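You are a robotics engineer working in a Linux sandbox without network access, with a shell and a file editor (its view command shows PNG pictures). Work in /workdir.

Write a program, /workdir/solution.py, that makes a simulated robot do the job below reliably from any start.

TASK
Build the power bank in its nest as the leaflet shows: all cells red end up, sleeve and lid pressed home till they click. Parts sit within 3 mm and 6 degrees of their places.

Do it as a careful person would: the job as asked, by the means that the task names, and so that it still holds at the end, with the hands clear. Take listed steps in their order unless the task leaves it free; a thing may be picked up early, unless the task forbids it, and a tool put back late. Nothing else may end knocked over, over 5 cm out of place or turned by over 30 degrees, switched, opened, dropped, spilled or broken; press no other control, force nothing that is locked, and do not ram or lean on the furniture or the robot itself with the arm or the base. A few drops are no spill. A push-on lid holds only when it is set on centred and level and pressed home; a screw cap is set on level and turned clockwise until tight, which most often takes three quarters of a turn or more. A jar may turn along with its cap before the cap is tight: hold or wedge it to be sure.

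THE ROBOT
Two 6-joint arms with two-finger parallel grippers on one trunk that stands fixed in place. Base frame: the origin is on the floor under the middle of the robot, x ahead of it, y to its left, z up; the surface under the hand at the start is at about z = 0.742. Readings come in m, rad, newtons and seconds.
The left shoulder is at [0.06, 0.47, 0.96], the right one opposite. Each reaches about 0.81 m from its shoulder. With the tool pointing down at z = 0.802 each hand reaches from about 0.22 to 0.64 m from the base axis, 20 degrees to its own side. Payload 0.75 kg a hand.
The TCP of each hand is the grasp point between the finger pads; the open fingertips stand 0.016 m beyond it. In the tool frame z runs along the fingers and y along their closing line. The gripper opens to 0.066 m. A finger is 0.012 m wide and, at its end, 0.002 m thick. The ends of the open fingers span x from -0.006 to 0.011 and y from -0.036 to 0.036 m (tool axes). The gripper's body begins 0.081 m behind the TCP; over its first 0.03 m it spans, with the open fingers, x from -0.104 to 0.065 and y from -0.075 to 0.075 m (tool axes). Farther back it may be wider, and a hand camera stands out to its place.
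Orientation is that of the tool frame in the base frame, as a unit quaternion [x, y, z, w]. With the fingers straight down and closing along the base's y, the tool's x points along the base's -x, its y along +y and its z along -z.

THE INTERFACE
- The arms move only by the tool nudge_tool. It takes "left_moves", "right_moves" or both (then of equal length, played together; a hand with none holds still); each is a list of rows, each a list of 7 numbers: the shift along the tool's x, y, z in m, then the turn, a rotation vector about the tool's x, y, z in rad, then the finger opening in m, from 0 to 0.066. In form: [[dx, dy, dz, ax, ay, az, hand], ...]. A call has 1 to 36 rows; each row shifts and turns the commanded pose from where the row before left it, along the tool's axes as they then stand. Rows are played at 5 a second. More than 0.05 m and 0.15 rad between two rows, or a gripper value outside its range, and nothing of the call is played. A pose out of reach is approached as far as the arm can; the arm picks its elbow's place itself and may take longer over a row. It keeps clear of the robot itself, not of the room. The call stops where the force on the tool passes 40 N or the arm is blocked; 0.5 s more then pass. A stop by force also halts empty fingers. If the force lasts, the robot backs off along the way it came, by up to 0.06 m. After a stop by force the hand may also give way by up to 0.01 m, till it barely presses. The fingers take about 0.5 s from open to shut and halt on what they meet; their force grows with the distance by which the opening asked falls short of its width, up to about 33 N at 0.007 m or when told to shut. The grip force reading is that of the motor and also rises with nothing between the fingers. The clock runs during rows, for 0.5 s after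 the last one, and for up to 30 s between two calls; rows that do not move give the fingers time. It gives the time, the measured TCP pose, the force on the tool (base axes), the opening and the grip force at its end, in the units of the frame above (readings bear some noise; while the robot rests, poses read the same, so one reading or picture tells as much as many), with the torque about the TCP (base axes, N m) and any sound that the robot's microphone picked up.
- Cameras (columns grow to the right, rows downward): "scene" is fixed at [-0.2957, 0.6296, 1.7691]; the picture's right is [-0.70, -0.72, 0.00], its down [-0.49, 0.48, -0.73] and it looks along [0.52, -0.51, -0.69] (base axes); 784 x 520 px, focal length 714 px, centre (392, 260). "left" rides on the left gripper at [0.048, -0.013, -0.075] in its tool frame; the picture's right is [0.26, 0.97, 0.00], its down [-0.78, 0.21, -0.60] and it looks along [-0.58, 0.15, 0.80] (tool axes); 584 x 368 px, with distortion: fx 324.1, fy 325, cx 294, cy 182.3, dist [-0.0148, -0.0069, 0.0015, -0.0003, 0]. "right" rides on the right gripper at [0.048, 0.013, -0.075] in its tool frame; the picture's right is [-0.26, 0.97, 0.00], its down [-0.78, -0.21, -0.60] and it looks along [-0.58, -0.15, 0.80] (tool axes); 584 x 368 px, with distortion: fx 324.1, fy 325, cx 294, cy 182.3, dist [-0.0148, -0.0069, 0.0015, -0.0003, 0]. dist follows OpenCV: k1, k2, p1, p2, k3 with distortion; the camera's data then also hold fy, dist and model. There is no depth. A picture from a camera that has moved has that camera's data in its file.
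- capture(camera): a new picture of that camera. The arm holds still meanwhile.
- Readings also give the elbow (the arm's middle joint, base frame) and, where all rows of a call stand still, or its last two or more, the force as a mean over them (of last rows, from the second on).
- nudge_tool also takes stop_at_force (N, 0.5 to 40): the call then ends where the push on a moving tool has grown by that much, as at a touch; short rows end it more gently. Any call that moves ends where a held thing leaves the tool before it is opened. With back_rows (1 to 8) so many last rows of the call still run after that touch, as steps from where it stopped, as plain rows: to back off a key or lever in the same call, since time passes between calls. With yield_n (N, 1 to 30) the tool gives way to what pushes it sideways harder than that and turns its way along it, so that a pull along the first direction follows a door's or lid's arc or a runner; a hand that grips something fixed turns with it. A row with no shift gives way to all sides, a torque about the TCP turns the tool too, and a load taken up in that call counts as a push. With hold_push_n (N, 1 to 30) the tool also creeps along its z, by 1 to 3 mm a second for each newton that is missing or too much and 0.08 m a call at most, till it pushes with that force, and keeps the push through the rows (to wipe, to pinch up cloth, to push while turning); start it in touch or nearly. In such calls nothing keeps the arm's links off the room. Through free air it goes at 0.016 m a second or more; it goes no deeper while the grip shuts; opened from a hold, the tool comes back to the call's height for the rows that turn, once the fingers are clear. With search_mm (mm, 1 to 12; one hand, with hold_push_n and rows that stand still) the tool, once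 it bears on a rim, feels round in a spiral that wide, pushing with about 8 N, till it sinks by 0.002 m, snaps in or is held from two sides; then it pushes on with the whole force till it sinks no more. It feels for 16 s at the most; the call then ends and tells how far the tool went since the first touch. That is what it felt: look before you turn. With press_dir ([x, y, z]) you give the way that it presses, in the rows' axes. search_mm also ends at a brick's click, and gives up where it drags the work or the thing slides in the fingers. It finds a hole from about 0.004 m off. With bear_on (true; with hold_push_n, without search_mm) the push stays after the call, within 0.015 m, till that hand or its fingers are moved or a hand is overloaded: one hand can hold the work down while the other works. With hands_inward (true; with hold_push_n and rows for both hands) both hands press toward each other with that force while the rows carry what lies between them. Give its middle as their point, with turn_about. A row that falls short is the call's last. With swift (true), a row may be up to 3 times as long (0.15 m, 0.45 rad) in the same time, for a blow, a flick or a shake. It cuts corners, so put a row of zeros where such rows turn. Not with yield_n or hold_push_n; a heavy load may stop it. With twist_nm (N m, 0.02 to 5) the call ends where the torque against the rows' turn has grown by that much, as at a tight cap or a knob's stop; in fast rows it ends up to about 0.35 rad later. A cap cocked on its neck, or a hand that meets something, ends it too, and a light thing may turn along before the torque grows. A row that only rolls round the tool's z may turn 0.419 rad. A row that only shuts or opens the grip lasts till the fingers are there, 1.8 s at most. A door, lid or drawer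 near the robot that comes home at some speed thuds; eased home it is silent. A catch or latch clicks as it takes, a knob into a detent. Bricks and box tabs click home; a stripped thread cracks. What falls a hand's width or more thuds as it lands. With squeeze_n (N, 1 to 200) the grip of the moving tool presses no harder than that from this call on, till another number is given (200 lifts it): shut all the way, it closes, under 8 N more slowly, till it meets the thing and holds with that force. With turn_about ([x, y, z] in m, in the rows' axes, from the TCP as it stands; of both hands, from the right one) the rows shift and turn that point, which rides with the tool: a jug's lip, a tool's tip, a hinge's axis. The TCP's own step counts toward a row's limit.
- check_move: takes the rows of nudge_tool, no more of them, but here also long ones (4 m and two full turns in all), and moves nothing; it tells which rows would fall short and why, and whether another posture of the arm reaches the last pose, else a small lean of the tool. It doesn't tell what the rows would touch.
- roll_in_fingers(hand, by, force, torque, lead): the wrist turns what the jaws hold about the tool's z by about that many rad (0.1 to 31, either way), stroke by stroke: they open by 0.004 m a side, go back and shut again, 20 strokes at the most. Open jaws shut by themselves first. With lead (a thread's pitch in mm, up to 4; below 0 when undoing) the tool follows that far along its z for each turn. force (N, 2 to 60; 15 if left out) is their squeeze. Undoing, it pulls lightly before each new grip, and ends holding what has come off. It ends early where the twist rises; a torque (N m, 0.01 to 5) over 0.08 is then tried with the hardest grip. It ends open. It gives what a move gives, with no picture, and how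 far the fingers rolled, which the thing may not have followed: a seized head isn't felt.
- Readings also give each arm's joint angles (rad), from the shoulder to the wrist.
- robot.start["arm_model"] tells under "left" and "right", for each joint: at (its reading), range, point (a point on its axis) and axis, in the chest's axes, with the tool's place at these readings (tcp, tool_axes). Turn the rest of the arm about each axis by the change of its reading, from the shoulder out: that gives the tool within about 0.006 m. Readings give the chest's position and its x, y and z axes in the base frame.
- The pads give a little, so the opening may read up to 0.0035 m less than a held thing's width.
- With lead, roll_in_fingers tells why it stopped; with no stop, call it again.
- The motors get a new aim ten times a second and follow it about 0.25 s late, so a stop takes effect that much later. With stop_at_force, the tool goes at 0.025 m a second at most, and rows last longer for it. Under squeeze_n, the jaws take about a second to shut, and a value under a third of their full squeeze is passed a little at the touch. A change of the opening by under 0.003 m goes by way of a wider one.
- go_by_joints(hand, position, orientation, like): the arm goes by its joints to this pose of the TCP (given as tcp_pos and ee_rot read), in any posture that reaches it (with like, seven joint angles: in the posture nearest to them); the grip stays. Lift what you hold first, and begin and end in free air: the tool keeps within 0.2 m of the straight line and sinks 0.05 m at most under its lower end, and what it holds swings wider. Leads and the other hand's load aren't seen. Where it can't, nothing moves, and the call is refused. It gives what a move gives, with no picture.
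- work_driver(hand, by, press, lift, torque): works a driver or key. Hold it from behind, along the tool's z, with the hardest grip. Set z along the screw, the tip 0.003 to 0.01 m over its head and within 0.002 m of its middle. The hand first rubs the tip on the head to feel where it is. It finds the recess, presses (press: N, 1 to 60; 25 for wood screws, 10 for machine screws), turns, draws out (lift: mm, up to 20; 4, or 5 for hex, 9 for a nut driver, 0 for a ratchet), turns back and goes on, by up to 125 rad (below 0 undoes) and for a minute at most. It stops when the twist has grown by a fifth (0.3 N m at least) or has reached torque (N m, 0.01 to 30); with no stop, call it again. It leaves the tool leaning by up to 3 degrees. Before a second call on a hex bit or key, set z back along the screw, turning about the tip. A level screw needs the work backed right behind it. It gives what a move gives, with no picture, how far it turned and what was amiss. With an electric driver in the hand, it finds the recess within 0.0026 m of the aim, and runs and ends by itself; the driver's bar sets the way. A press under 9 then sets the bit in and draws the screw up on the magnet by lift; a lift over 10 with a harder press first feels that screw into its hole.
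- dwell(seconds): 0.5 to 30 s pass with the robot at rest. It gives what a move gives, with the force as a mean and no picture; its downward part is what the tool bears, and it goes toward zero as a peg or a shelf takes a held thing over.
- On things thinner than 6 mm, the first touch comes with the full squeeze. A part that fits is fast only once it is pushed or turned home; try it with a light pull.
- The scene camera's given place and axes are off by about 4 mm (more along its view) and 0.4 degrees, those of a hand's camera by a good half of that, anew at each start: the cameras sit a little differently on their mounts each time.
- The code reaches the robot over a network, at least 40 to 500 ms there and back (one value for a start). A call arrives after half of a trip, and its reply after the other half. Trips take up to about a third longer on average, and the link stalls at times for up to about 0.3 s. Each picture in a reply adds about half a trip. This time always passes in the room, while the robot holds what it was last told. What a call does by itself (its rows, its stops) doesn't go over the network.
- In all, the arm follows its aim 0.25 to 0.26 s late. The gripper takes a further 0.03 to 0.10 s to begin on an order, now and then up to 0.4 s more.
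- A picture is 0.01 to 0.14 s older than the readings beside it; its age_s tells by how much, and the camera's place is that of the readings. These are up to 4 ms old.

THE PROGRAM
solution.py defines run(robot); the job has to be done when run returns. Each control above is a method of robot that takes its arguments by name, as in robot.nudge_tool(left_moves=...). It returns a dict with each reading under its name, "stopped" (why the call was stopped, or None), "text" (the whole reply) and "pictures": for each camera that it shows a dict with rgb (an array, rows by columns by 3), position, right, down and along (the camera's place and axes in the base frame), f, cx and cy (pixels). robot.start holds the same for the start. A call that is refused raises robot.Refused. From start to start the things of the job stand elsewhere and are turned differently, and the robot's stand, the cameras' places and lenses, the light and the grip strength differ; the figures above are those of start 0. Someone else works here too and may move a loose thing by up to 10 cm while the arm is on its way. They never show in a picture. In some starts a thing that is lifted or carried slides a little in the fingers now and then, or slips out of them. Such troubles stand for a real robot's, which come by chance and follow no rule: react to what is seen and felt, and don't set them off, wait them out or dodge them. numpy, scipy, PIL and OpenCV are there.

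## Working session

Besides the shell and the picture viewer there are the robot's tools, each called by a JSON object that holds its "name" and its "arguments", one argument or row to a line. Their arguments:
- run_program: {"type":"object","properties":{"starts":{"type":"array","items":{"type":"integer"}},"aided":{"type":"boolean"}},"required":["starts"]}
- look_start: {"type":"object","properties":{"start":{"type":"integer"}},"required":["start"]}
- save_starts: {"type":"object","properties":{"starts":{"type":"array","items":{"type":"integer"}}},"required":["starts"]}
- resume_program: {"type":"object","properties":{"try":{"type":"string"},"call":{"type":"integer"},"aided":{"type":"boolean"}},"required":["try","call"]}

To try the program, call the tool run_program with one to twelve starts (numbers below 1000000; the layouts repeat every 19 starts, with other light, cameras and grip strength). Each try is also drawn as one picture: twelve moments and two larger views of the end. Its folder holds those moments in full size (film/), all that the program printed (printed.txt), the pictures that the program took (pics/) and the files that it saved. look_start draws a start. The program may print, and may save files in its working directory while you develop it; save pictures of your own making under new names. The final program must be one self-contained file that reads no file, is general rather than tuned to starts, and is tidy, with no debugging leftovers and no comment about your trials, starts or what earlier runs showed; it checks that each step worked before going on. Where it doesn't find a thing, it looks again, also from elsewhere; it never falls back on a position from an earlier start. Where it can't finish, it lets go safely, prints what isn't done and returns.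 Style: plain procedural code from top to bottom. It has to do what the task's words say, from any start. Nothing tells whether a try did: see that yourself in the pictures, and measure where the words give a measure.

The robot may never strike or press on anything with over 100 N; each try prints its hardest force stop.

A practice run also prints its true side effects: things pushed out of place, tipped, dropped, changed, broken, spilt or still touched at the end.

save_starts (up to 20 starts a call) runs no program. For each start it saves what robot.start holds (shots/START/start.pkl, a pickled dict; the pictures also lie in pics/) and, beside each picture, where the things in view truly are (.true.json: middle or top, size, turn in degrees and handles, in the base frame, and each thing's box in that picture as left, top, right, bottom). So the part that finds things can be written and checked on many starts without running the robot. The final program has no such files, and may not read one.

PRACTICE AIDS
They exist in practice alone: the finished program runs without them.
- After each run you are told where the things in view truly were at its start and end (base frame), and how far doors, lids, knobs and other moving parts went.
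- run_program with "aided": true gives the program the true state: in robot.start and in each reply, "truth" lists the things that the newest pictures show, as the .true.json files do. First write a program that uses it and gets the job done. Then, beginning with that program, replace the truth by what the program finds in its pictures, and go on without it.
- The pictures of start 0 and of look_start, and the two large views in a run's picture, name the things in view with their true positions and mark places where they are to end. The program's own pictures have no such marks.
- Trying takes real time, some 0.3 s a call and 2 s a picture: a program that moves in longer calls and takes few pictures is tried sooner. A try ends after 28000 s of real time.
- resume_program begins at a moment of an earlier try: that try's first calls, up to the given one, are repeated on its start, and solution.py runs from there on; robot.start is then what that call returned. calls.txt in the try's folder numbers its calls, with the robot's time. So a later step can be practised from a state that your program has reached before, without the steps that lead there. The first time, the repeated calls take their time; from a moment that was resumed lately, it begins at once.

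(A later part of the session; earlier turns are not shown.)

View /workdir/v/a.png

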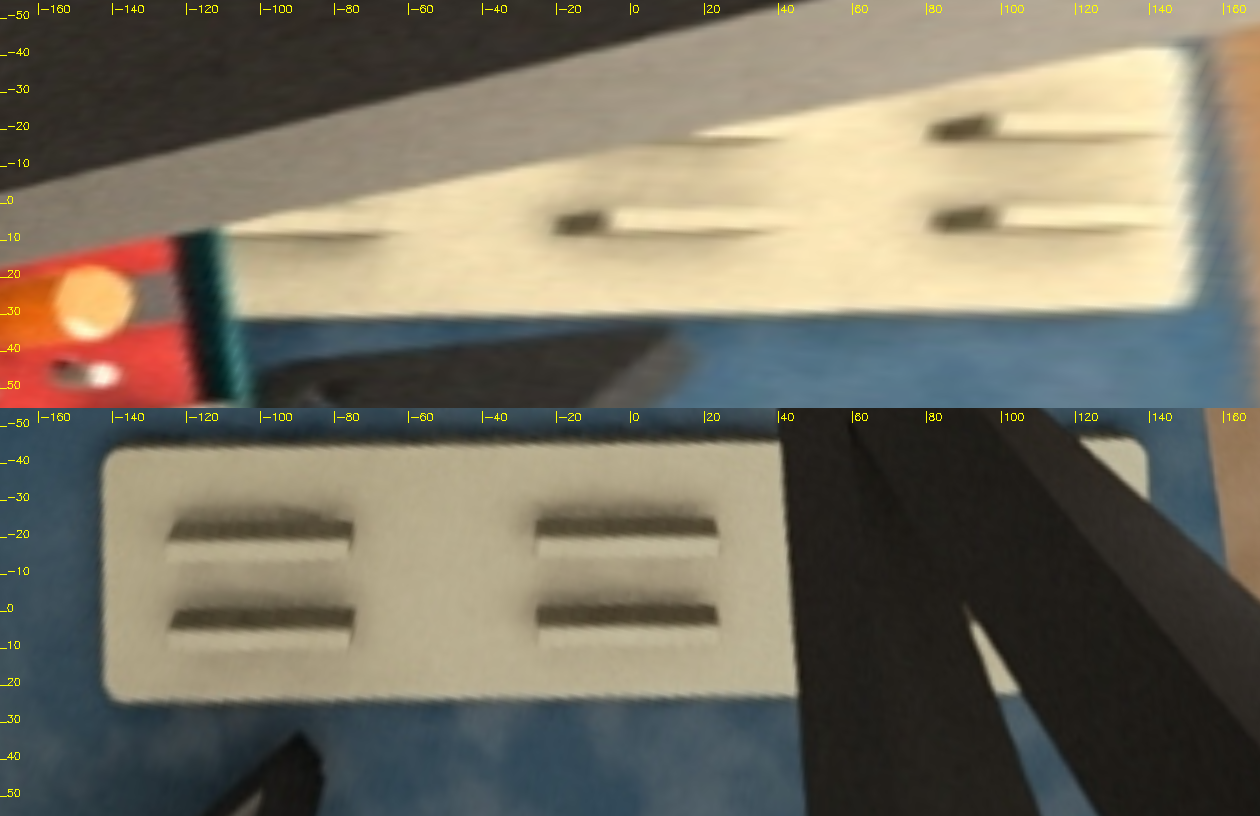

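```bash
cd /workdir; ls src dev; wc -l src/*.py; cat dev/mk.sh; cat src/a_*.py src/b_*.py
```

```text
dev:
an10.py
an11.py
an12.py
an13.py
an14.py
an15.py
an5.py
an6.py
an8.py
an9.py
base.py
bench.py
cal0_left.pkl
cal0_right.pkl
ck.py
col.pkl
col.py
col2.py
cu.py
deck.pkl
dt.py
dt2.py
dt2_0.pkl
dt2_1.pkl
dt3.py
dt4.py
dt5.py
dt6.py
dt7.py
dt8.py
e1.py
e10.py
e11.py
e12.py
e2.py
e3.py
e4.py
e5.py
e6.py
e7.py
e8.py
e9.py
ed.py
fit2_blue.pkl
fit2_cage.pkl
fit2_cap.pkl
fit2_cell.pkl
fit2_green.pkl
fit2_lid.pkl
fit2_nest.pkl
fit2_red.pkl
fit2_sleeve.pkl
fit_blue.pkl
fit_cage.pkl
fit_cap.pkl
fit_cell.pkl
fit_green.pkl
fit_lid.pkl
fit_nest.pkl
fit_red.pkl
fit_sleeve.pkl
fitfinger.py
fitmodels.py
gam.py
grip.py
h1.py
h2.py
jl.py
job0.pkl
job_20.pkl
job_21.pkl
job_22.pkl
job_23.pkl
job_24.pkl
job_26.pkl
job_27.pkl
job_29.pkl
job_32.pkl
job_33.pkl
job_34.pkl
job_36.pkl
joint.py
kin.py
last3.py
lib.py
log4.pkl
log5.pkl
maps.py
mc.py
mk.sh
mont.py
nests.pkl
nests.py
refit.py
refit2.py
refit3.py
refit4.py
rest1.py
show.py
spec.py
state.py
sv.py
t_ekf.py
trk.py
truth0.py
truths.py
x1.py
x2.py
x3.py

src:
a_geom.py
b_shape.py
c_parts.py
d_kin.py
e_vision.py
f_belief.py
g_motion.py
h_look.py
i_room.py
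j_plan.py
l_find.py
m_search.py
n_handle.py
o_main.py
   86 src/a_geom.py
  140 src/b_shape.py
  174 src/c_parts.py
   68 src/d_kin.py
  193 src/e_vision.py
  127 src/f_belief.py
  124 src/g_motion.py
   50 src/h_look.py
  127 src/i_room.py
  124 src/j_plan.py
  231 src/l_find.py
  182 src/m_search.py
  173 src/n_handle.py
  224 src/o_main.py
 2023 total
#!/bin/bash
cd /workdir; cat src/*.py "$@" > solution.py; python -m pyflakes solution.py 2>/dev/null; python -c "import ast;ast.parse(open('solution.py').read())"
import contextlib
import itertools
from functools import lru_cache
from types import SimpleNamespace as Record

import cv2
import numpy as np
from scipy.linalg import block_diag
from scipy.spatial import ConvexHull
from scipy.spatial.transform import Rotation

# ----------------------------------------------------------------------------
# Geometry. Poses are 4 x 4 matrices in the base frame, lengths are in metres.
# ----------------------------------------------------------------------------

MM = 0.001
DEG = np.pi / 180
UP = np.array([0.0, 0.0, 1.0])


def unit(v):
    v = np.asarray(v, float)
    return v / np.maximum(np.linalg.norm(v, axis=-1, keepdims=True), 1e-12)


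def turn(rotvec):
    return cv2.Rodrigues(np.asarray(rotvec, float))[0]


def rotvec_of(R):
    return Rotation.from_matrix(R).as_rotvec()


def pose(position=(0, 0, 0), R=np.eye(3)):
    T = np.eye(4)
    T[:3, :3], T[:3, 3] = R, position
    return T


def level(position, yaw=0.0):
    return pose(position, turn(UP * yaw))


def inv(T):
    return pose(-T[:3, :3].T @ T[:3, 3], T[:3, :3].T)


def apply(T, points):
    return np.asarray(points) @ T[:3, :3].T + T[:3, 3]


def moved(T, step):
    """T shifted by step[:3] and turned about its own origin by step[3:], in base axes."""
    step = np.r_[step, 0, 0, 0][:6]
    return pose(T[:3, 3] + step[:3], turn(step[3:]) @ T[:3, :3])


def raised(T, height):
    """Takes one pose or a stack of them."""
    T = np.array(T)
    T[..., 2, 3] += height
    return T


def step_between(A, B):
    return np.r_[B[:3, 3] - A[:3, 3], rotvec_of(B[:3, :3] @ A[:3, :3].T)]


def yaw_of(T):
    return np.arctan2(T[1, 0], T[0, 0])


def tilt_of(T):
    return np.arccos(np.clip(T[2, 2], -1, 1))


def wrap(angle):
    return (angle + np.pi) % (2 * np.pi) - np.pi


def size(v):
    return float(np.linalg.norm(v))


def some_of(rows, count):
    return rows[np.linspace(0, len(rows) - 1, min(len(rows), count)).astype(int)]
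# ----------------------------------------------------------------------------
# Shapes. A shape is a list of pieces, given in millimetres: edges that show in
# a picture, and convex solids that hide what lies behind them. The origin is
# the middle of the underside, and x runs along the long side.
# ----------------------------------------------------------------------------

BRIGHTER, DARKER, EITHER = 1, -1, 0
CORNERS = ((1, 1), (-1, 1), (-1, -1), (1, -1))


def rim(x, y, length, width, radius, z, inside=EITHER, weight=1.0):
    """The level outline of a rounded rectangle; `inside` tells how it looks against the outside."""
    hx, hy = length / 2 - radius, width / 2 - radius
    points, normals = [], []
    for k, (sx, sy) in enumerate(CORNERS):
        corner = np.array([x + sx * hx, y + sy * hy])
        if radius > 1.4:
            n = int(radius * 0.6 + 1.5)
            for a in (k + (np.arange(n) + 0.5) / n) * np.pi / 2:
                normals.append(np.array([np.cos(a), np.sin(a)]))
                points.append(corner + radius * normals[-1])
        side = np.array([x, y]) + np.array(CORNERS[(k + 1) % 4]) * (hx, hy) - corner
        normal = np.array([-np.sin(k * np.pi / 2), np.cos(k * np.pi / 2)])
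        n = int(size(side) / 2.3 + 0.3)
        for s in (np.arange(n) + 0.8) / (n + 0.6):
            normals.append(normal)
            points.append(corner + radius * normal + s * side)
    P, N = np.array(points), np.array(normals)
    one = np.ones(len(P))
    return [("edges", np.c_[P * MM, z * MM * one, -N[:, 1], N[:, 0], 0 * one, -N, 0 * one,
                            inside * one, weight * one])]


def ring(x, y, diameter, z, inside=EITHER, weight=1.0):
    return rim(x, y, diameter, diameter, diameter / 2, z, inside, weight)


def hull(corners):
    """The convex solid spanned by some corners: its planes, and the corners themselves."""
    corners = np.array(corners) * MM
    planes = np.unique(ConvexHull(corners).equations.round(6), axis=0)
    return [("solid", (planes * (1, 1, 1, -1), corners))]


def solid(x, y, length, width, radius, z0, z1):
    """An upright prism over a rounded rectangle."""
    n = 0 if radius <= 0 else 4 if 2 * radius >= width else 1
    corners = [(x + sx * (length / 2 - radius) + radius * np.cos(a),
                y + sy * (width / 2 - radius) + radius * np.sin(a), z)
               for k, (sx, sy) in enumerate(CORNERS) for z in (z0, z1)
               for a in (k + np.linspace(0, 1, n + 1)) * np.pi / 2]
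    return hull(np.unique(np.round(corners, 6), axis=0))


def line(start, end, inward, inside=EITHER, weight=1.0):
    start, end = np.array(start, float), np.array(end, float)
    n = int(size(end - start) / 2.3 + 1)
    rows = np.tile(np.r_[start, unit(end - start), unit(inward), inside, weight], (n, 1))
    rows[:, :3] = (start + np.outer((np.arange(n) + 0.8) / (n + 0.6), end - start)) * MM
    return [("edges", rows)]


def walls(length, width, thickness, z0, z1, radius=0.0):
    """Four walls, by their outer size."""
    pieces = []
    for s in (1, -1):
        pieces += solid(s * (length - thickness) / 2, 0, thickness, width - radius, 0, z0, z1)
        pieces += solid(0, s * (width - thickness) / 2, length - radius, thickness, 0, z0, z1)
    return pieces


def flanks(x, y, length, width, radius, z0, z1, inside=EITHER, weight=1.0):
    """The two upright outlines of a prism, which depend on where it is seen from."""
    return [("flanks", np.r_[np.array([x, y, length, width, radius, z0, z1]) * MM, inside, weight])]


def cloud_on(form):
    """Points that cover the faces of a shape's solids."""
    pitch, points = max(4 * MM, form["radius"] / 30), [form["corners"]]
    for corners in form["solids"]:
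        for a, b, c in corners[ConvexHull(corners).simplices]:
            n = int(max(size(b - a), size(c - a), size(c - b)) / pitch) + 1
            i, j = np.triu_indices(n + 1)
            points.append(a + np.outer(i / n, b - a) + np.outer(1 - j / n, c - a))
    points = np.vstack(points)
    return points[np.unique(np.floor(points / pitch), axis=0, return_index=True)[1]]


def shape(pieces):
    """Gathers pieces into arrays. An edge row is: point, tangent, inward, inside, weight."""
    of = {kind: [data for k, data in pieces if k == kind] for kind in ("edges", "solid", "flanks")}
    solids = [corners for _, corners in of["solid"]]
    corners = np.vstack(solids)
    middle = (corners.min(axis=0) + corners.max(axis=0)) / 2
    return {"edges": np.vstack(of["edges"] or [np.zeros((0, 11))]), "flanks": of["flanks"],
            "planes": np.vstack([planes for planes, _ in of["solid"]]),
            "first": np.cumsum([0] + [len(planes) for planes, _ in of["solid"][:-1]]),
            "solids": solids, "corners": corners, "low": corners.min(axis=0), "high": corners.max(axis=0),
            "middle": middle, "radius": np.linalg.norm(corners - middle, axis=1).max()}


def edges_seen_from(form, eye):
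    """A shape's edge rows together with its flanks as they stand for an eye in the shape's frame."""
    rows = [form["edges"]]
    for x, y, length, width, radius, z0, z1, inside, weight in form["flanks"]:
        centres = (x, y) + np.array(CORNERS) * (length / 2 - radius, width / 2 - radius) - eye[:2]
        away = np.linalg.norm(centres, axis=1)
        ahead = np.arctan2(y - eye[1], x - eye[0])
        n = int((z1 - z0) / (2.3 * MM) + 0.3)
        if size((x, y) - eye[:2]) < 0.55 * np.hypot(length, width) or n == 0:
            continue
        for side in (1, -1):
            bearing = wrap(np.arctan2(centres[:, 1], centres[:, 0]) - ahead)
            bearing += side * np.arcsin(np.minimum(radius / away, 1))
            k = np.argmax(side * bearing)
            normal = side * np.array([-np.sin(ahead + bearing[k]), np.cos(ahead + bearing[k])])
            row = np.r_[eye[:2] + centres[k] + radius * normal, 0, UP, -normal, 0, inside, weight]
            rows.append(np.tile(row, (n, 1)))
            rows[-1][:, 2] = z0 + (z1 - z0) * (np.arange(n) + 0.8) / (n + 0.6)
    return np.vstack(rows)


def hidden(form, T, eye, points, grow=-0.08 * MM):
    """Which points the shape at T hides from the eye."""
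    planes, first = form["planes"], form["first"]
    normals = planes[:, :3] @ T[:3, :3].T
    room = planes[:, 3] + grow - normals @ (eye - T[:3, 3])
    speed = (points - eye) @ normals.T
    at = room / np.where(np.abs(speed) < 1e-12, 1e-12, speed)
    enters = np.maximum.reduceat(np.where(speed < 0, at, 0), first, axis=1)
    leaves = np.minimum.reduceat(np.where(speed >= 0, at, 1), first, axis=1)
    return (np.maximum(enters, 0) < np.minimum(leaves, 1)).any(axis=1)


def distance_to(form, T, points, most=30 * MM):
    """About how near the points come to the shape at T; negative if one lies inside."""
    local = apply(inv(T), points)
    near = local[((local > form["low"] - most) & (local < form["high"] + most)).all(axis=1)]
    outside = near @ form["planes"][:, :3].T - form["planes"][:, 3]
    return np.maximum.reduceat(outside, form["first"], axis=1).min(initial=most)
```

```bash
cd /workdir; cat src/c_*.py src/d_*.py src/e_*.py
```

```text
# ----------------------------------------------------------------------------
# The kit, the things around it and the gripper, as shapes.
# ----------------------------------------------------------------------------

TABLE = 0.742
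SIDES = (1, -1)
POCKETS = [(x, y) for x in (-22, 0, 22) for y in (-11, 11)]
SWITCH = (0, -11.5)
TIP = np.array([3.6, 0, 16.0]) * MM
TIP_HALF_WIDTH = 4.9 * MM
WIDE_OPEN = 66 * MM


def block(x, y, length, width, radius, z0, z1, inside=EITHER, weight=1.0):
    return solid(x, y, length, width, radius, z0, z1) + rim(x, y, length, width, radius, z1, inside, weight)


def cylinder(diameter, height, weight=1.0):
    radius = diameter / 2
    return (block(0, 0, diameter, diameter, radius, 0, height, EITHER, weight) + ring(0, 0, diameter, 0)
            + flanks(0, 0, diameter, diameter, radius, 0, height))


def nest_shape():
    """The nest's origin is the middle of its plate's top; the yellow stripe lies toward -y."""
    pieces = block(0, 0, 110, 92, 5, -6.5, -0.9, BRIGHTER) + rim(0, -40.35, 60.6, 8.3, 0, 0)
    for k in SIDES:
        pieces += solid(k * 66, 0, 22, 23.5, 0, -6.5, -3.7) + solid(k * 68, 0, 9, 9, 4.5, -3.7, -1)
        pieces += line((k * 77, -11, -3.7), (k * 77, 11, -3.7), (-k, 0, 0), BRIGHTER)
        for m in SIDES:
            pieces += line((k * 57, m * 11.75, -3.7), (k * 76, m * 11.75, -3.7), (0, -m, 0), BRIGHTER)
            pieces += block(k * 41.8, m * 23.65, 4.75, 18.8, 0, 0, 3.2, BRIGHTER, 0.5)
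            pieces += block(k * 30.7, m * 30.55, 14.7, 4.75, 0, 0, 3.2, BRIGHTER, 0.5)
    return shape(pieces)


def cap_shape():
    return shape(block(0, 0, 76, 54, 3.5, 0, 7) + rim(0, 0, 76, 54, 3.5, 0, EITHER, 0.5)
                 + rim(0, 0, 72.3, 50.2, 2.2, 13) + rim(0, 0, 69.4, 47.5, 0, 13, DARKER)
                 + rim(0, 0, 69.4, 47.5, 0, 7, BRIGHTER, 0.5) + walls(72.3, 50.2, 1.4, 7, 13, 1))


def green_shape():
    pieces = block(0, 0, 67.5, 45.6, 2.2, 0, 1.6)
    for x, y in POCKETS:
        pieces += ring(x, y, 9.5, 2.46, BRIGHTER)
    return shape(pieces)


def cage_shape():
    pieces = (rim(0, 0, 68, 46, 2.5, 36, BRIGHTER) + rim(0, 0, 68, 46, 2.5, 0, BRIGHTER, 0.3)
              + flanks(0, 0, 68, 46, 2.5, 0, 36, BRIGHTER) + walls(68, 46, 2.3, 0, 36, 2)
              + solid(0, 0, 66, 2.6, 0, 0, 36))
    for x, y in POCKETS:
        pieces += rim(x, y, 19.35, 19.35, 0, 36, DARKER)
    for k in SIDES:
        pieces += solid(k * 11, 0, 2.6, 44, 0, 0, 36) + block(k * 11, 0, 4, 4, 2, 36, 79.5, BRIGHTER)
        pieces += flanks(k * 11, 0, 4, 4, 2, 36, 79, EITHER, 0.7)
    return shape(pieces)


def cell_shape():
    return shape(cylinder(18.3, 63.6, 0.5) + block(0, 0, 15.65, 15.65, 7.825, 63.6, 64.5, EITHER, 2)
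                 + ring(0, 0, 8, 65))


def blue_shape():
    pieces = block(0, 0, 66, 44, 2.3, 0, 1.6)
    for k in SIDES:
        pieces += ring(k * 11, 0, 5.6, 1.6, DARKER, 2) + block(k * 27, 0, 4.9, 36, 0, 1.6, 6.7)
        pieces += rim(k * 27, 0, 4.9, 36, 0, 1.6, DARKER, 0.5)
    return shape(pieces)


def red_shape():
    pieces = (block(0, 0, 66, 44, 2.3, 0, 1.6) + block(-22, -11, 9.5, 9.5, 0, 1.6, 2.4)
              + block(22, -11, 9, 9, 0, 1.6, 5.7) + block(*SWITCH, 7.9, 7.9, 0, 1.6, 3.65, BRIGHTER)
              + block(*SWITCH, 4.8, 4.8, 2.4, 3.65, 7.35, DARKER))
    for k in SIDES:
        pieces += ring(k * 11, 0, 5.55, 1.6, DARKER, 2) + block(k * 19, 12, 14.7, 7.25, 0, 1.6, 10.1, BRIGHTER)
    return shape(pieces)


def button_shape():
    return shape(cylinder(12, 10) + block(0, 0, 9.9, 9.9, 4.95, 10, 11.5))


def sleeve_shape():
    return shape(rim(0, 0, 76, 53.9, 4.2, 79.4, BRIGHTER) + rim(0, 0, 72.75, 50.7, 2.7, 79.4, DARKER)
                 + rim(0, 0, 76, 53.9, 4.2, 0, EITHER, 0.7) + flanks(0, 0, 76, 53.9, 4.2, 0, 79.4)
                 + walls(76, 54, 1.6, 0, 79.4, 3))


def lid_shape():
    pieces = block(0, 0, 76, 54, 4.3, 4, 13) + solid(0, 0, 72, 50, 2, 0, 4) + ring(*SWITCH, 14.5, 13, DARKER)
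    for k in SIDES:
        pieces += rim(k * 19, 12, 15.25, 7.8, 0, 13, DARKER)
    for k in range(4):
        pieces += ring(14.2 + 4.57 * k, -12, 2.9, 13, BRIGHTER)
    return shape(pieces)


def stand_shape():
    pieces = block(0, 0, 250, 44, 5, 0, 23)
    for k in range(6):
        pieces += ring(40 * k - 100, 0, 20, 23, DARKER)
    return shape(pieces)


def leaflet_shape():
    """A tent card whose printed face looks toward -y."""
    return shape(hull([(k * 210, y, z) for k in SIDES for y, z in ((-96, 0), (96, 0), (0, 265))]))


def finger_solids(side, gap):
    """A finger's blade and its root, in the tool frame; `gap` is the opening in millimetres."""
    blade = [(-1.3, 0, 16), (8.5, 0, 16), (-1.3, 2.2, 16), (8.5, 2.2, 16), (-26, 6.4, -50), (22, 6.4, -50),
             (-22, 27, -50), (22, 27, -50), (-16, 21.5, -30), (17.8, 21.5, -30)]
    root = [(x, y, z) for x, z in ((-26, -50), (-22, -78), (22, -78), (31, -56), (31, -46), (20, -34))
            for y in (6.4, 28)]
    return [piece for part in (blade, root) for piece in hull([(x, side * (y + gap / 2), z) for x, y, z in part])]


@lru_cache(64)
def jaws_shape(gap):
    pieces = []
    for k in SIDES:
        y = k * gap / 2
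        pieces += finger_solids(k, gap)
        pieces += line((-1.3, y - k * 0.1, 16), (-14.05, y + k * 3.35, -20), (0.3, k, 0), DARKER)
        pieces += line((8.52, y + k * 2.2, 16), (14.85, y + k * 15.25, -15), (-1, 0, -0.3), DARKER)
        pieces += line((-0.3, y - k * 0.1, 16), (7.5, y - k * 0.1, 16), (0, k, -1), DARKER, 2)
    return shape(pieces)


def hand_shape():
    """The gripper without its fingers: rail, camera, front bracket and wrist."""
    return shape(solid(-3, 0, 68, 152, 0, -108, -75) + solid(48, 0, 38, 50, 0, -100, -67)
                 + solid(-82, 0, 74, 52, 0, -145, -94) + solid(-12, 0, 76, 76, 0, -215, -105))


HAND = hand_shape()
DECK = shape(solid(0, 0, 370, 1300, 0, 800, 838) + solid(0, 470, 350, 150, 0, 820, 915)
             + solid(0, -470, 350, 150, 0, 820, 915))


def kind(form, colour, width=0, tips=(), folds=1, fair=0.6, good=0.75, foot=(-0.5, 1), marks=()):
    """`width` is gripped with the fingertips at one of the heights `tips`. The thing looks the same
    after 1 / `folds` of a turn. A fit needs a support of `fair` where the thing is expected, and of
    `good` elsewhere. `foot` is its likely height over the mat with the doubt of that, and `marks`
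    are points of a telling colour."""
    return Record(form=form, cloud=cloud_on(form), colour=colour, width=width * MM, tips=np.array(tips) * MM,
                  folds=folds, fair=fair, good=good, foot=np.array(foot) * MM, marks=marks)


def dots(colour, xs, ys, z):
    return [(colour, np.array([(x, y, z) for x in xs for y in ys]) * MM)]


ROUND = 24
KINDS = {
    "nest": kind(nest_shape(), "grey", good=0.7, foot=(6.4, 0.5), marks=dots("yellow", (-20, 0, 20), (-40.4,), 0)),
    "stand": kind(stand_shape(), "grey", folds=2, good=0.87),
    "cage": kind(cage_shape(), "grey", 46, (18,), 2, good=0.82),
    "lid": kind(lid_shape(), "dark", 54, (5.5,), fair=0.5),
    "green": kind(green_shape(), "green", 45.6, (-1.5,), 2, foot=(12, 4)),
    "blue": kind(blue_shape(), "blue", 44, (-3, 0), 2, good=0.68, foot=(13, 4)),
    "red": kind(red_shape(), "red", 44, (-2.5, 0), foot=(12, 4)),
    "sleeve": kind(sleeve_shape(), "teal", 54, (55, 35), 2, good=0.65),
    "cap": kind(cap_shape(), "dark", 54, (2.5, 4.5), 2, fair=0.42, good=0.62),
    "cell": kind(cell_shape(), "green", 18.3, (52, 44, 34), ROUND, fair=0.5, good=0.66, foot=(1.5, 3),
                 marks=dots("red", (-4.2, 4.2), (-4.2, 4.2), 64.5)),
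    "button": kind(button_shape(), "orange", 12, (4,), ROUND, fair=0.5, good=0.66),
}
# ----------------------------------------------------------------------------
# Kinematics. Joints: waist, shoulder, elbow, forearm roll, wrist bend, wrist roll.
# ----------------------------------------------------------------------------

HANDS = ("left", "right")
SHOULDER = {"left": np.array([0.06, 0.47, 0.96]), "right": np.array([0.06, -0.47, 0.96])}
UPPER_ARM, FOREARM, WRIST_TO_TCP, ELBOW_CRANK = 0.30594, 0.3, 0.1997, 0.1974
LOWEST = np.array([-3.054, -1.815, 0.1974, -3.054, -1.832, -3.054])
HIGHEST = np.array([3.054, 1.2217, 3.106, 3.054, 2.199, 3.054])


def about_y(a):
    return np.array([[np.cos(a), 0, np.sin(a)], [0, 1, 0], [-np.sin(a), 0, np.cos(a)]])


def about_z(a):
    return np.array([[np.cos(a), -np.sin(a), 0], [np.sin(a), np.cos(a), 0], [0, 0, 1]])


def chain(hand, q):
    """The tool's pose, and each joint's axis with a point on it."""
    waist = about_z(q[0])
    elbow = SHOULDER[hand] + waist @ about_y(q[1] + ELBOW_CRANK) @ UP * UPPER_ARM
    forearm = waist @ about_y(q[1] + q[2])
    wrist = elbow + forearm[:, 2] * FOREARM
    bent = forearm @ about_z(q[3]) @ about_y(q[4])
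    tool = pose(wrist + bent[:, 2] * WRIST_TO_TCP, bent @ about_z(q[5]))
    axes = np.array([UP, waist[:, 1], waist[:, 1], forearm[:, 2], bent[:, 1], bent[:, 2]])
    return tool, axes, np.array([SHOULDER[hand], SHOULDER[hand], elbow, wrist, wrist, wrist])


def tool_at(hand, q):
    return chain(hand, q)[0]


def jacobian(hand, q):
    tool, axes, points = chain(hand, q)
    return tool, np.c_[np.cross(axes, tool[:3, 3] - points), axes].T


def joints_for(hand, T):
    """The joint angles for a tool pose or a stack of poses, elbow up; NaN where it is too far away."""
    x, y, z = np.moveaxis(T[..., :3, 3] - T[..., :3, 2] * WRIST_TO_TCP - SHOULDER[hand], -1, 0)
    bend = (x * x + y * y + z * z - UPPER_ARM ** 2 - FOREARM ** 2) / (2 * UPPER_ARM * FOREARM)
    bend = np.where(np.abs(bend) <= 1, np.arccos(np.clip(bend, -1, 1)), np.nan)
    lean = np.arctan2(np.hypot(x, y), z) - np.arctan2(FOREARM * np.sin(bend), UPPER_ARM + FOREARM * np.cos(bend))
    waist, pitch = np.arctan2(y, x), lean + bend
    cw, sw, cp, sp = np.cos(waist), np.sin(waist), np.cos(pitch), np.sin(pitch)
    forearm = np.array([[cw * cp, sw * cp, -sp], [-sw, cw, 0 * cw], [cw * sp, sw * sp, cp]])
    R = np.einsum("ij...,...jk->ik...", forearm, T[..., :3, :3])
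    return np.stack([waist, lean - ELBOW_CRANK, bend + ELBOW_CRANK, np.arctan2(R[1, 2], R[0, 2]),
                     np.arccos(np.clip(R[2, 2], -1, 1)), np.arctan2(R[2, 1], -R[2, 0])], axis=-1)


def joints_near(hand, q, T, angle_error):
    """Sharpens coarse joint angles by a reading of the tool's pose."""
    weight = np.repeat([1 / (0.05 * MM), 1 / angle_error], 3)
    for _ in range(2):
        tool, J = jacobian(hand, q)
        q = q + np.linalg.lstsq(np.r_[J * weight[:, None], np.eye(6) / 0.001],
                                np.r_[step_between(tool, T) * weight, np.zeros(6)], rcond=None)[0]
    return q


def joints_read(reply, hand):
    q = np.array(reply[hand + "_joint angles"])[[0, 1, 3, 4, 5, 6]] * ((-1, 1, 1, -1, 1, -1) if hand == "left" else 1)
    T = pose(reply[hand + "_tcp_pos"], Rotation.from_quat(reply[hand + "_ee_rot"]).as_matrix())
    return joints_near(hand, q, T, 0.001)
# ----------------------------------------------------------------------------
# Pictures: laying a shape's edges onto the edges that a picture shows.
# ----------------------------------------------------------------------------

GAMMA = 2.2
BEARINGS = 16


def view_of(picture):
    """A picture with its lens. Edges are measured in linear light, where blur does not shift them."""
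    light = (((np.arange(256) + 0.5) / 256) ** GAMMA).astype("f4")[picture["rgb"]]
    axes = np.array([picture["right"], picture["down"], picture["along"]]).T
    grey = picture["rgb"].astype("f4").mean(axis=2)
    grain = np.median(np.abs(cv2.Laplacian(cv2.GaussianBlur(grey, (0, 0), 0.6), cv2.CV_32F)))
    return Record(rgb=picture["rgb"], light=cv2.GaussianBlur(light, (0, 0), 0.6), faint=0.8 + 0.5 * grain,
                  stated=pose(picture["position"], Rotation.from_matrix(axes).as_matrix()),
                  focal=np.array([picture["f"], picture.get("fy", picture["f"])]),
                  centre=np.array([picture["cx"], picture["cy"]]) - 0.5,
                  dist=np.array(picture.get("dist", np.zeros(5)), float), evidence={}, colours={})


def project(view, points):
    p = (points - view.pose[:3, 3]) @ view.pose[:3, :3]
    x, y = np.moveaxis(np.clip(p[..., :2] / np.maximum(p[..., 2:], MM), -2, 2), -1, 0)
    k1, k2, p1, p2, k3 = view.dist
    r = x * x + y * y
    gain = 1 + r * (k1 + r * (k2 + r * k3))
    bent = (x * gain + 2 * p1 * x * y + p2 * (r + 2 * x * x), y * gain + p1 * (r + 2 * y * y) + 2 * p2 * x * y)
    return np.stack(bent, axis=-1) * view.focal + view.centre


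def in_picture(view, pixels, border=4):
    height, width = view.rgb.shape[:2]
    return (pixels > border).all(axis=-1) & (pixels < (width - 1 - border, height - 1 - border)).all(axis=-1)


def sample(image, pixels):
    grid = pixels.astype("f4").reshape(len(pixels), -1, 2)
    values = cv2.remap(image, grid, None, cv2.INTER_LINEAR, borderMode=cv2.BORDER_REPLICATE)
    return values.reshape(pixels.shape[:-1] + (-1,))


def pick(image, pixels, *layer):
    """The values of the nearest pixels."""
    u, v = (np.clip(pixels[..., k] + 0.5, 0, image.shape[-1 - k] - 1).astype(int) for k in (0, 1))
    return image[(*layer, v, u)]


def unhidden(view, points, blinds):
    """Which points lie in the picture and behind none of the blinds: (shape, pose, growth)."""
    eye = view.pose[:3, 3]
    seen = in_picture(view, project(view, points))
    nearer = points + 1.5 * MM * unit(eye - points)
    for form, T, grow in blinds:
        middle = apply(T, form["middle"]) - eye
        rays = nearer - eye
        along = np.clip(rays @ middle / (rays * rays).sum(axis=1), 0, 1)
        near = seen & (np.linalg.norm(rays * along[:, None] - middle, axis=1) < form["radius"] + grow)
        if near.any():
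            seen[near] = ~hidden(form, T, eye, nearer[near], grow)
    return seen


def visible_edges(view, form, T, blinds):
    """The shape's edge rows that the camera can see, and their share of all that face it."""
    eye = view.pose[:3, 3]
    rows = edges_seen_from(form, apply(inv(T), eye))
    rows = rows[~hidden(form, T, eye, apply(T, rows[:, :3]))]
    seen = unhidden(view, apply(T, rows[:, :3]), blinds)
    return rows[seen], seen.sum() / max(len(seen), 1)


def outline(view, rows, T):
    """Edge rows in the picture: pixels, inward normals, and the pixels' motion per step of the pose."""
    points, axes = apply(T, rows[:, :3]), view.pose[:3, :3]
    p = (points - view.pose[:3, 3]) @ axes
    flow = (axes.T[:2] - (p[:, :2] / p[:, 2:])[:, :, None] * axes[:, 2]) * (view.focal / p[:, 2:])[:, :, None]
    tangent = np.einsum("nij,nj->ni", flow, rows[:, 3:6] @ T[:3, :3].T)
    inward = np.einsum("nij,nj->ni", flow, rows[:, 6:9] @ T[:3, :3].T)
    normal = unit(np.c_[-tangent[:, 1], tangent[:, 0]])
    normal[(normal * inward).sum(axis=1) < 0] *= -1
    motion = np.concatenate([flow, np.cross((points - T[:3, 3])[:, None], flow)], axis=2)
    return project(view, points), normal, motion


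def nearest_edges(view, pixels, normal, inside, reach):
    """For each pixel: how far along its normal the best edge lies, and how distinct it is (0 to 1)."""
    s = np.arange(-reach - 1.5, reach + 1.6, 0.5)
    across = pixels[:, None] + s[:, None] * normal[:, None]
    profile = sum(sample(view.light, across + k * normal[:, None, ::-1] * (1, -1)) for k in (-1.2, 0, 1.2)) / 3
    profile *= 255 / GAMMA * profile.mean(axis=(1, 2), keepdims=True) ** (1 / GAMMA - 1)
    slope = profile[:, 2:] - profile[:, :-2]
    strength = np.sqrt((slope * slope).mean(axis=2))
    middle = strength[:, 1:-1]
    peak = (middle >= strength[:, :-2]) & (middle > strength[:, 2:]) & (middle > view.faint)
    peak &= inside[:, None] * slope[:, 1:-1].mean(axis=2) > -0.3 * middle
    score = peak * middle / (middle + 8) * np.exp(-0.5 * (s[2:-2] / (0.6 * reach)) ** 2)
    i, k = np.arange(len(pixels)), score.argmax(axis=1)
    before, at, after = strength[i, k], strength[i, k + 1], strength[i, k + 2]
    offset = s[k + 2] + np.clip(0.25 * (before - after) / np.minimum(before - 2 * at + after, -1e-6), -0.5, 0.5)
    return offset, (score[i, k] > 0) * (at / (at + 3 * view.faint)) ** 2


def evidence_maps(view, slack):
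    """Per bearing, how surely an edge that brightens that way lies within `slack` pixels of each pixel."""
    if not view.evidence:
        smooth = cv2.GaussianBlur(view.rgb.astype("f4"), (0, 0), 0.8)
        gx, gy = (cv2.Sobel(smooth, cv2.CV_32F, *d, scale=1 / 8) for d in ((1, 0), (0, 1)))
        xx, yy, xy = (cv2.transform(g, np.full((1, 3), 1 / 3)) for g in (gx * gx, gy * gy, gx * gy))
        strength, angle = np.sqrt(xx + yy), 0.5 * np.arctan2(2 * xy, xx - yy)
        c, s = np.cos(angle), np.sin(angle)
        here = np.indices(angle.shape, dtype="f4")
        beside = [cv2.remap(strength, here[1] + k * c, here[0] + k * s, cv2.INTER_LINEAR) for k in (1, -1)]
        ridge = (strength >= np.maximum(*beside)) * strength ** 2 / (strength ** 2 + (2.5 * view.faint) ** 2)
        brightens = (gx.mean(axis=2) * c + gy.mean(axis=2) * s) / (strength + 1e-6)
        maps = []
        for a in np.arange(BEARINGS) * 2 * np.pi / BEARINGS:
            agree = c * float(np.cos(a)) + s * float(np.sin(a))
            maps.append(ridge * np.clip(8 * np.abs(agree) - 6.7, 0, 1) * (agree * brightens > -0.3))
        view.evidence[0] = (np.array(maps) * 255).astype("u1")
    if slack not in view.evidence:
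        disc = cv2.getStructuringElement(cv2.MORPH_ELLIPSE, (2 * slack + 1, 2 * slack + 1))
        maps = np.array([cv2.GaussianBlur(cv2.dilate(m, disc), (0, 0), 0.6 * slack) for m in view.evidence[0]])
        maps[:, (0, -1)] = maps[:, :, (0, -1)] = 0
        view.evidence[slack] = np.r_[maps, np.maximum(maps, np.roll(maps, BEARINGS // 2, axis=0))]
    return view.evidence[slack]


def likely_poses(view, rows, T, spread, count):
    """Scores a grid of poses within the covariance `spread` of T; gives the best as (score, pose)."""
    rows = some_of(rows, 90)
    pixels, normal, motion = outline(view, rows, T)
    root = np.linalg.cholesky(spread + 1e-12 * np.eye(6))
    across = np.einsum("ni,nij->nj", normal, motion) @ root
    _, sway, ways = np.linalg.svd(across / np.sqrt(len(rows)), full_matrices=False)
    pitch = 1.2
    while np.prod(2 * np.round(2.6 * sway / pitch) + 1) > 12000:
        pitch *= 1.15
    axes = [np.arange(-n, n + 1) * pitch / max(s, 1e-9) for s, n in zip(sway, np.round(2.6 * sway / pitch))]
    grid = np.stack(np.meshgrid(*axes), axis=-1).reshape(-1, len(axes))
    grid = grid[(grid * grid).sum(axis=1) < 3.3 ** 2]
    steps = grid @ ways @ root.T
    maps = evidence_maps(view, int(min(round(pitch), 5)))
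    bearing = np.arctan2(normal[:, 1], normal[:, 0]) + np.pi * (rows[:, 9] == DARKER)
    layer = np.round(bearing * BEARINGS / (2 * np.pi)).astype(int) % BEARINGS + BEARINGS * (rows[:, 9] == EITHER)
    evidence = pick(maps, pixels + np.tensordot(steps, motion, (1, 2)), layer)
    score = evidence @ rows[:, 10] / (255 * rows[:, 10].sum()) - 0.004 * (grid * grid).sum(axis=1)
    best = []
    while len(best) < count and score.max() > 0:
        k = score.argmax()
        best.append((score[k], moved(T, steps[k])))
        score[np.linalg.norm((grid - grid[k]) * sway, axis=1) < 2.1 * pitch] = 0
    return best


def refine(view, form, start, T, spread, blinds, reaches=(3.5, 2.5, 2.0, 1.5)):
    """Fits a shape from `start`, held near T by the covariance `spread`; None if too little of it shows.

    The answer gives the pose, the share of the visible edges that the picture bears out, and the
    picture's own knowledge of the pose as an information matrix and a gradient."""
    hold, fitted = np.linalg.inv(spread + 1e-12 * np.eye(6)), start
    for i, reach in enumerate(reaches):
        if i % 2 == 0:
            rows, shown = visible_edges(view, form, fitted, blinds)
        if len(rows) < 12:
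            return None
        pixels, normal, motion = outline(view, rows, fitted)
        offset, distinct = nearest_edges(view, pixels, normal, rows[:, 9], reach)
        J, step = np.einsum("ni,nij->nj", normal, motion), np.zeros(6)
        for scale in (reach, reach / 2, reach / 3):
            weight = distinct * rows[:, 10] / (1 + ((offset - J @ step) / scale) ** 2) ** 2
            weight /= 0.25 ** 2 + 0.04 ** 2 * weight.sum()
            knowledge = J.T @ (J * weight[:, None])
            step = np.linalg.solve(knowledge + hold, J.T @ (weight * offset) + hold @ step_between(fitted, T))
        fitted, miss = moved(fitted, step), offset - J @ step
    borne = np.minimum(distinct / 0.2, 1) / (1 + (miss / 0.7) ** 4)
    away = step_between(T, fitted)
    return Record(pose=fitted, support=borne @ rows[:, 10] / rows[:, 10].sum(), shown=shown,
                  knowledge=knowledge, gradient=J.T @ (weight * miss), surprise=np.sqrt(away @ hold @ away))


def locate(view, form, T, spread, blinds, tries=3):
    """The best fit of a shape that is expected at T with the covariance `spread`, or None."""
    rows, _ = visible_edges(view, form, T, blinds)
    if len(rows) < 12:
        return None
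    _, normal, motion = outline(view, rows, T)
    J = np.einsum("ni,nij->nj", normal, motion)
    starts = [T]
    if np.einsum("ni,ij,nj->", J, spread, J) / len(J) > 1.2 ** 2:
        starts += [start for _, start in likely_poses(view, rows, T, spread, tries)]
    fits = [refine(view, form, start, T, spread, blinds) for start in starts]
    return max(filter(None, fits), key=lambda fit: fit.support - 0.004 * fit.surprise ** 2, default=None)
```

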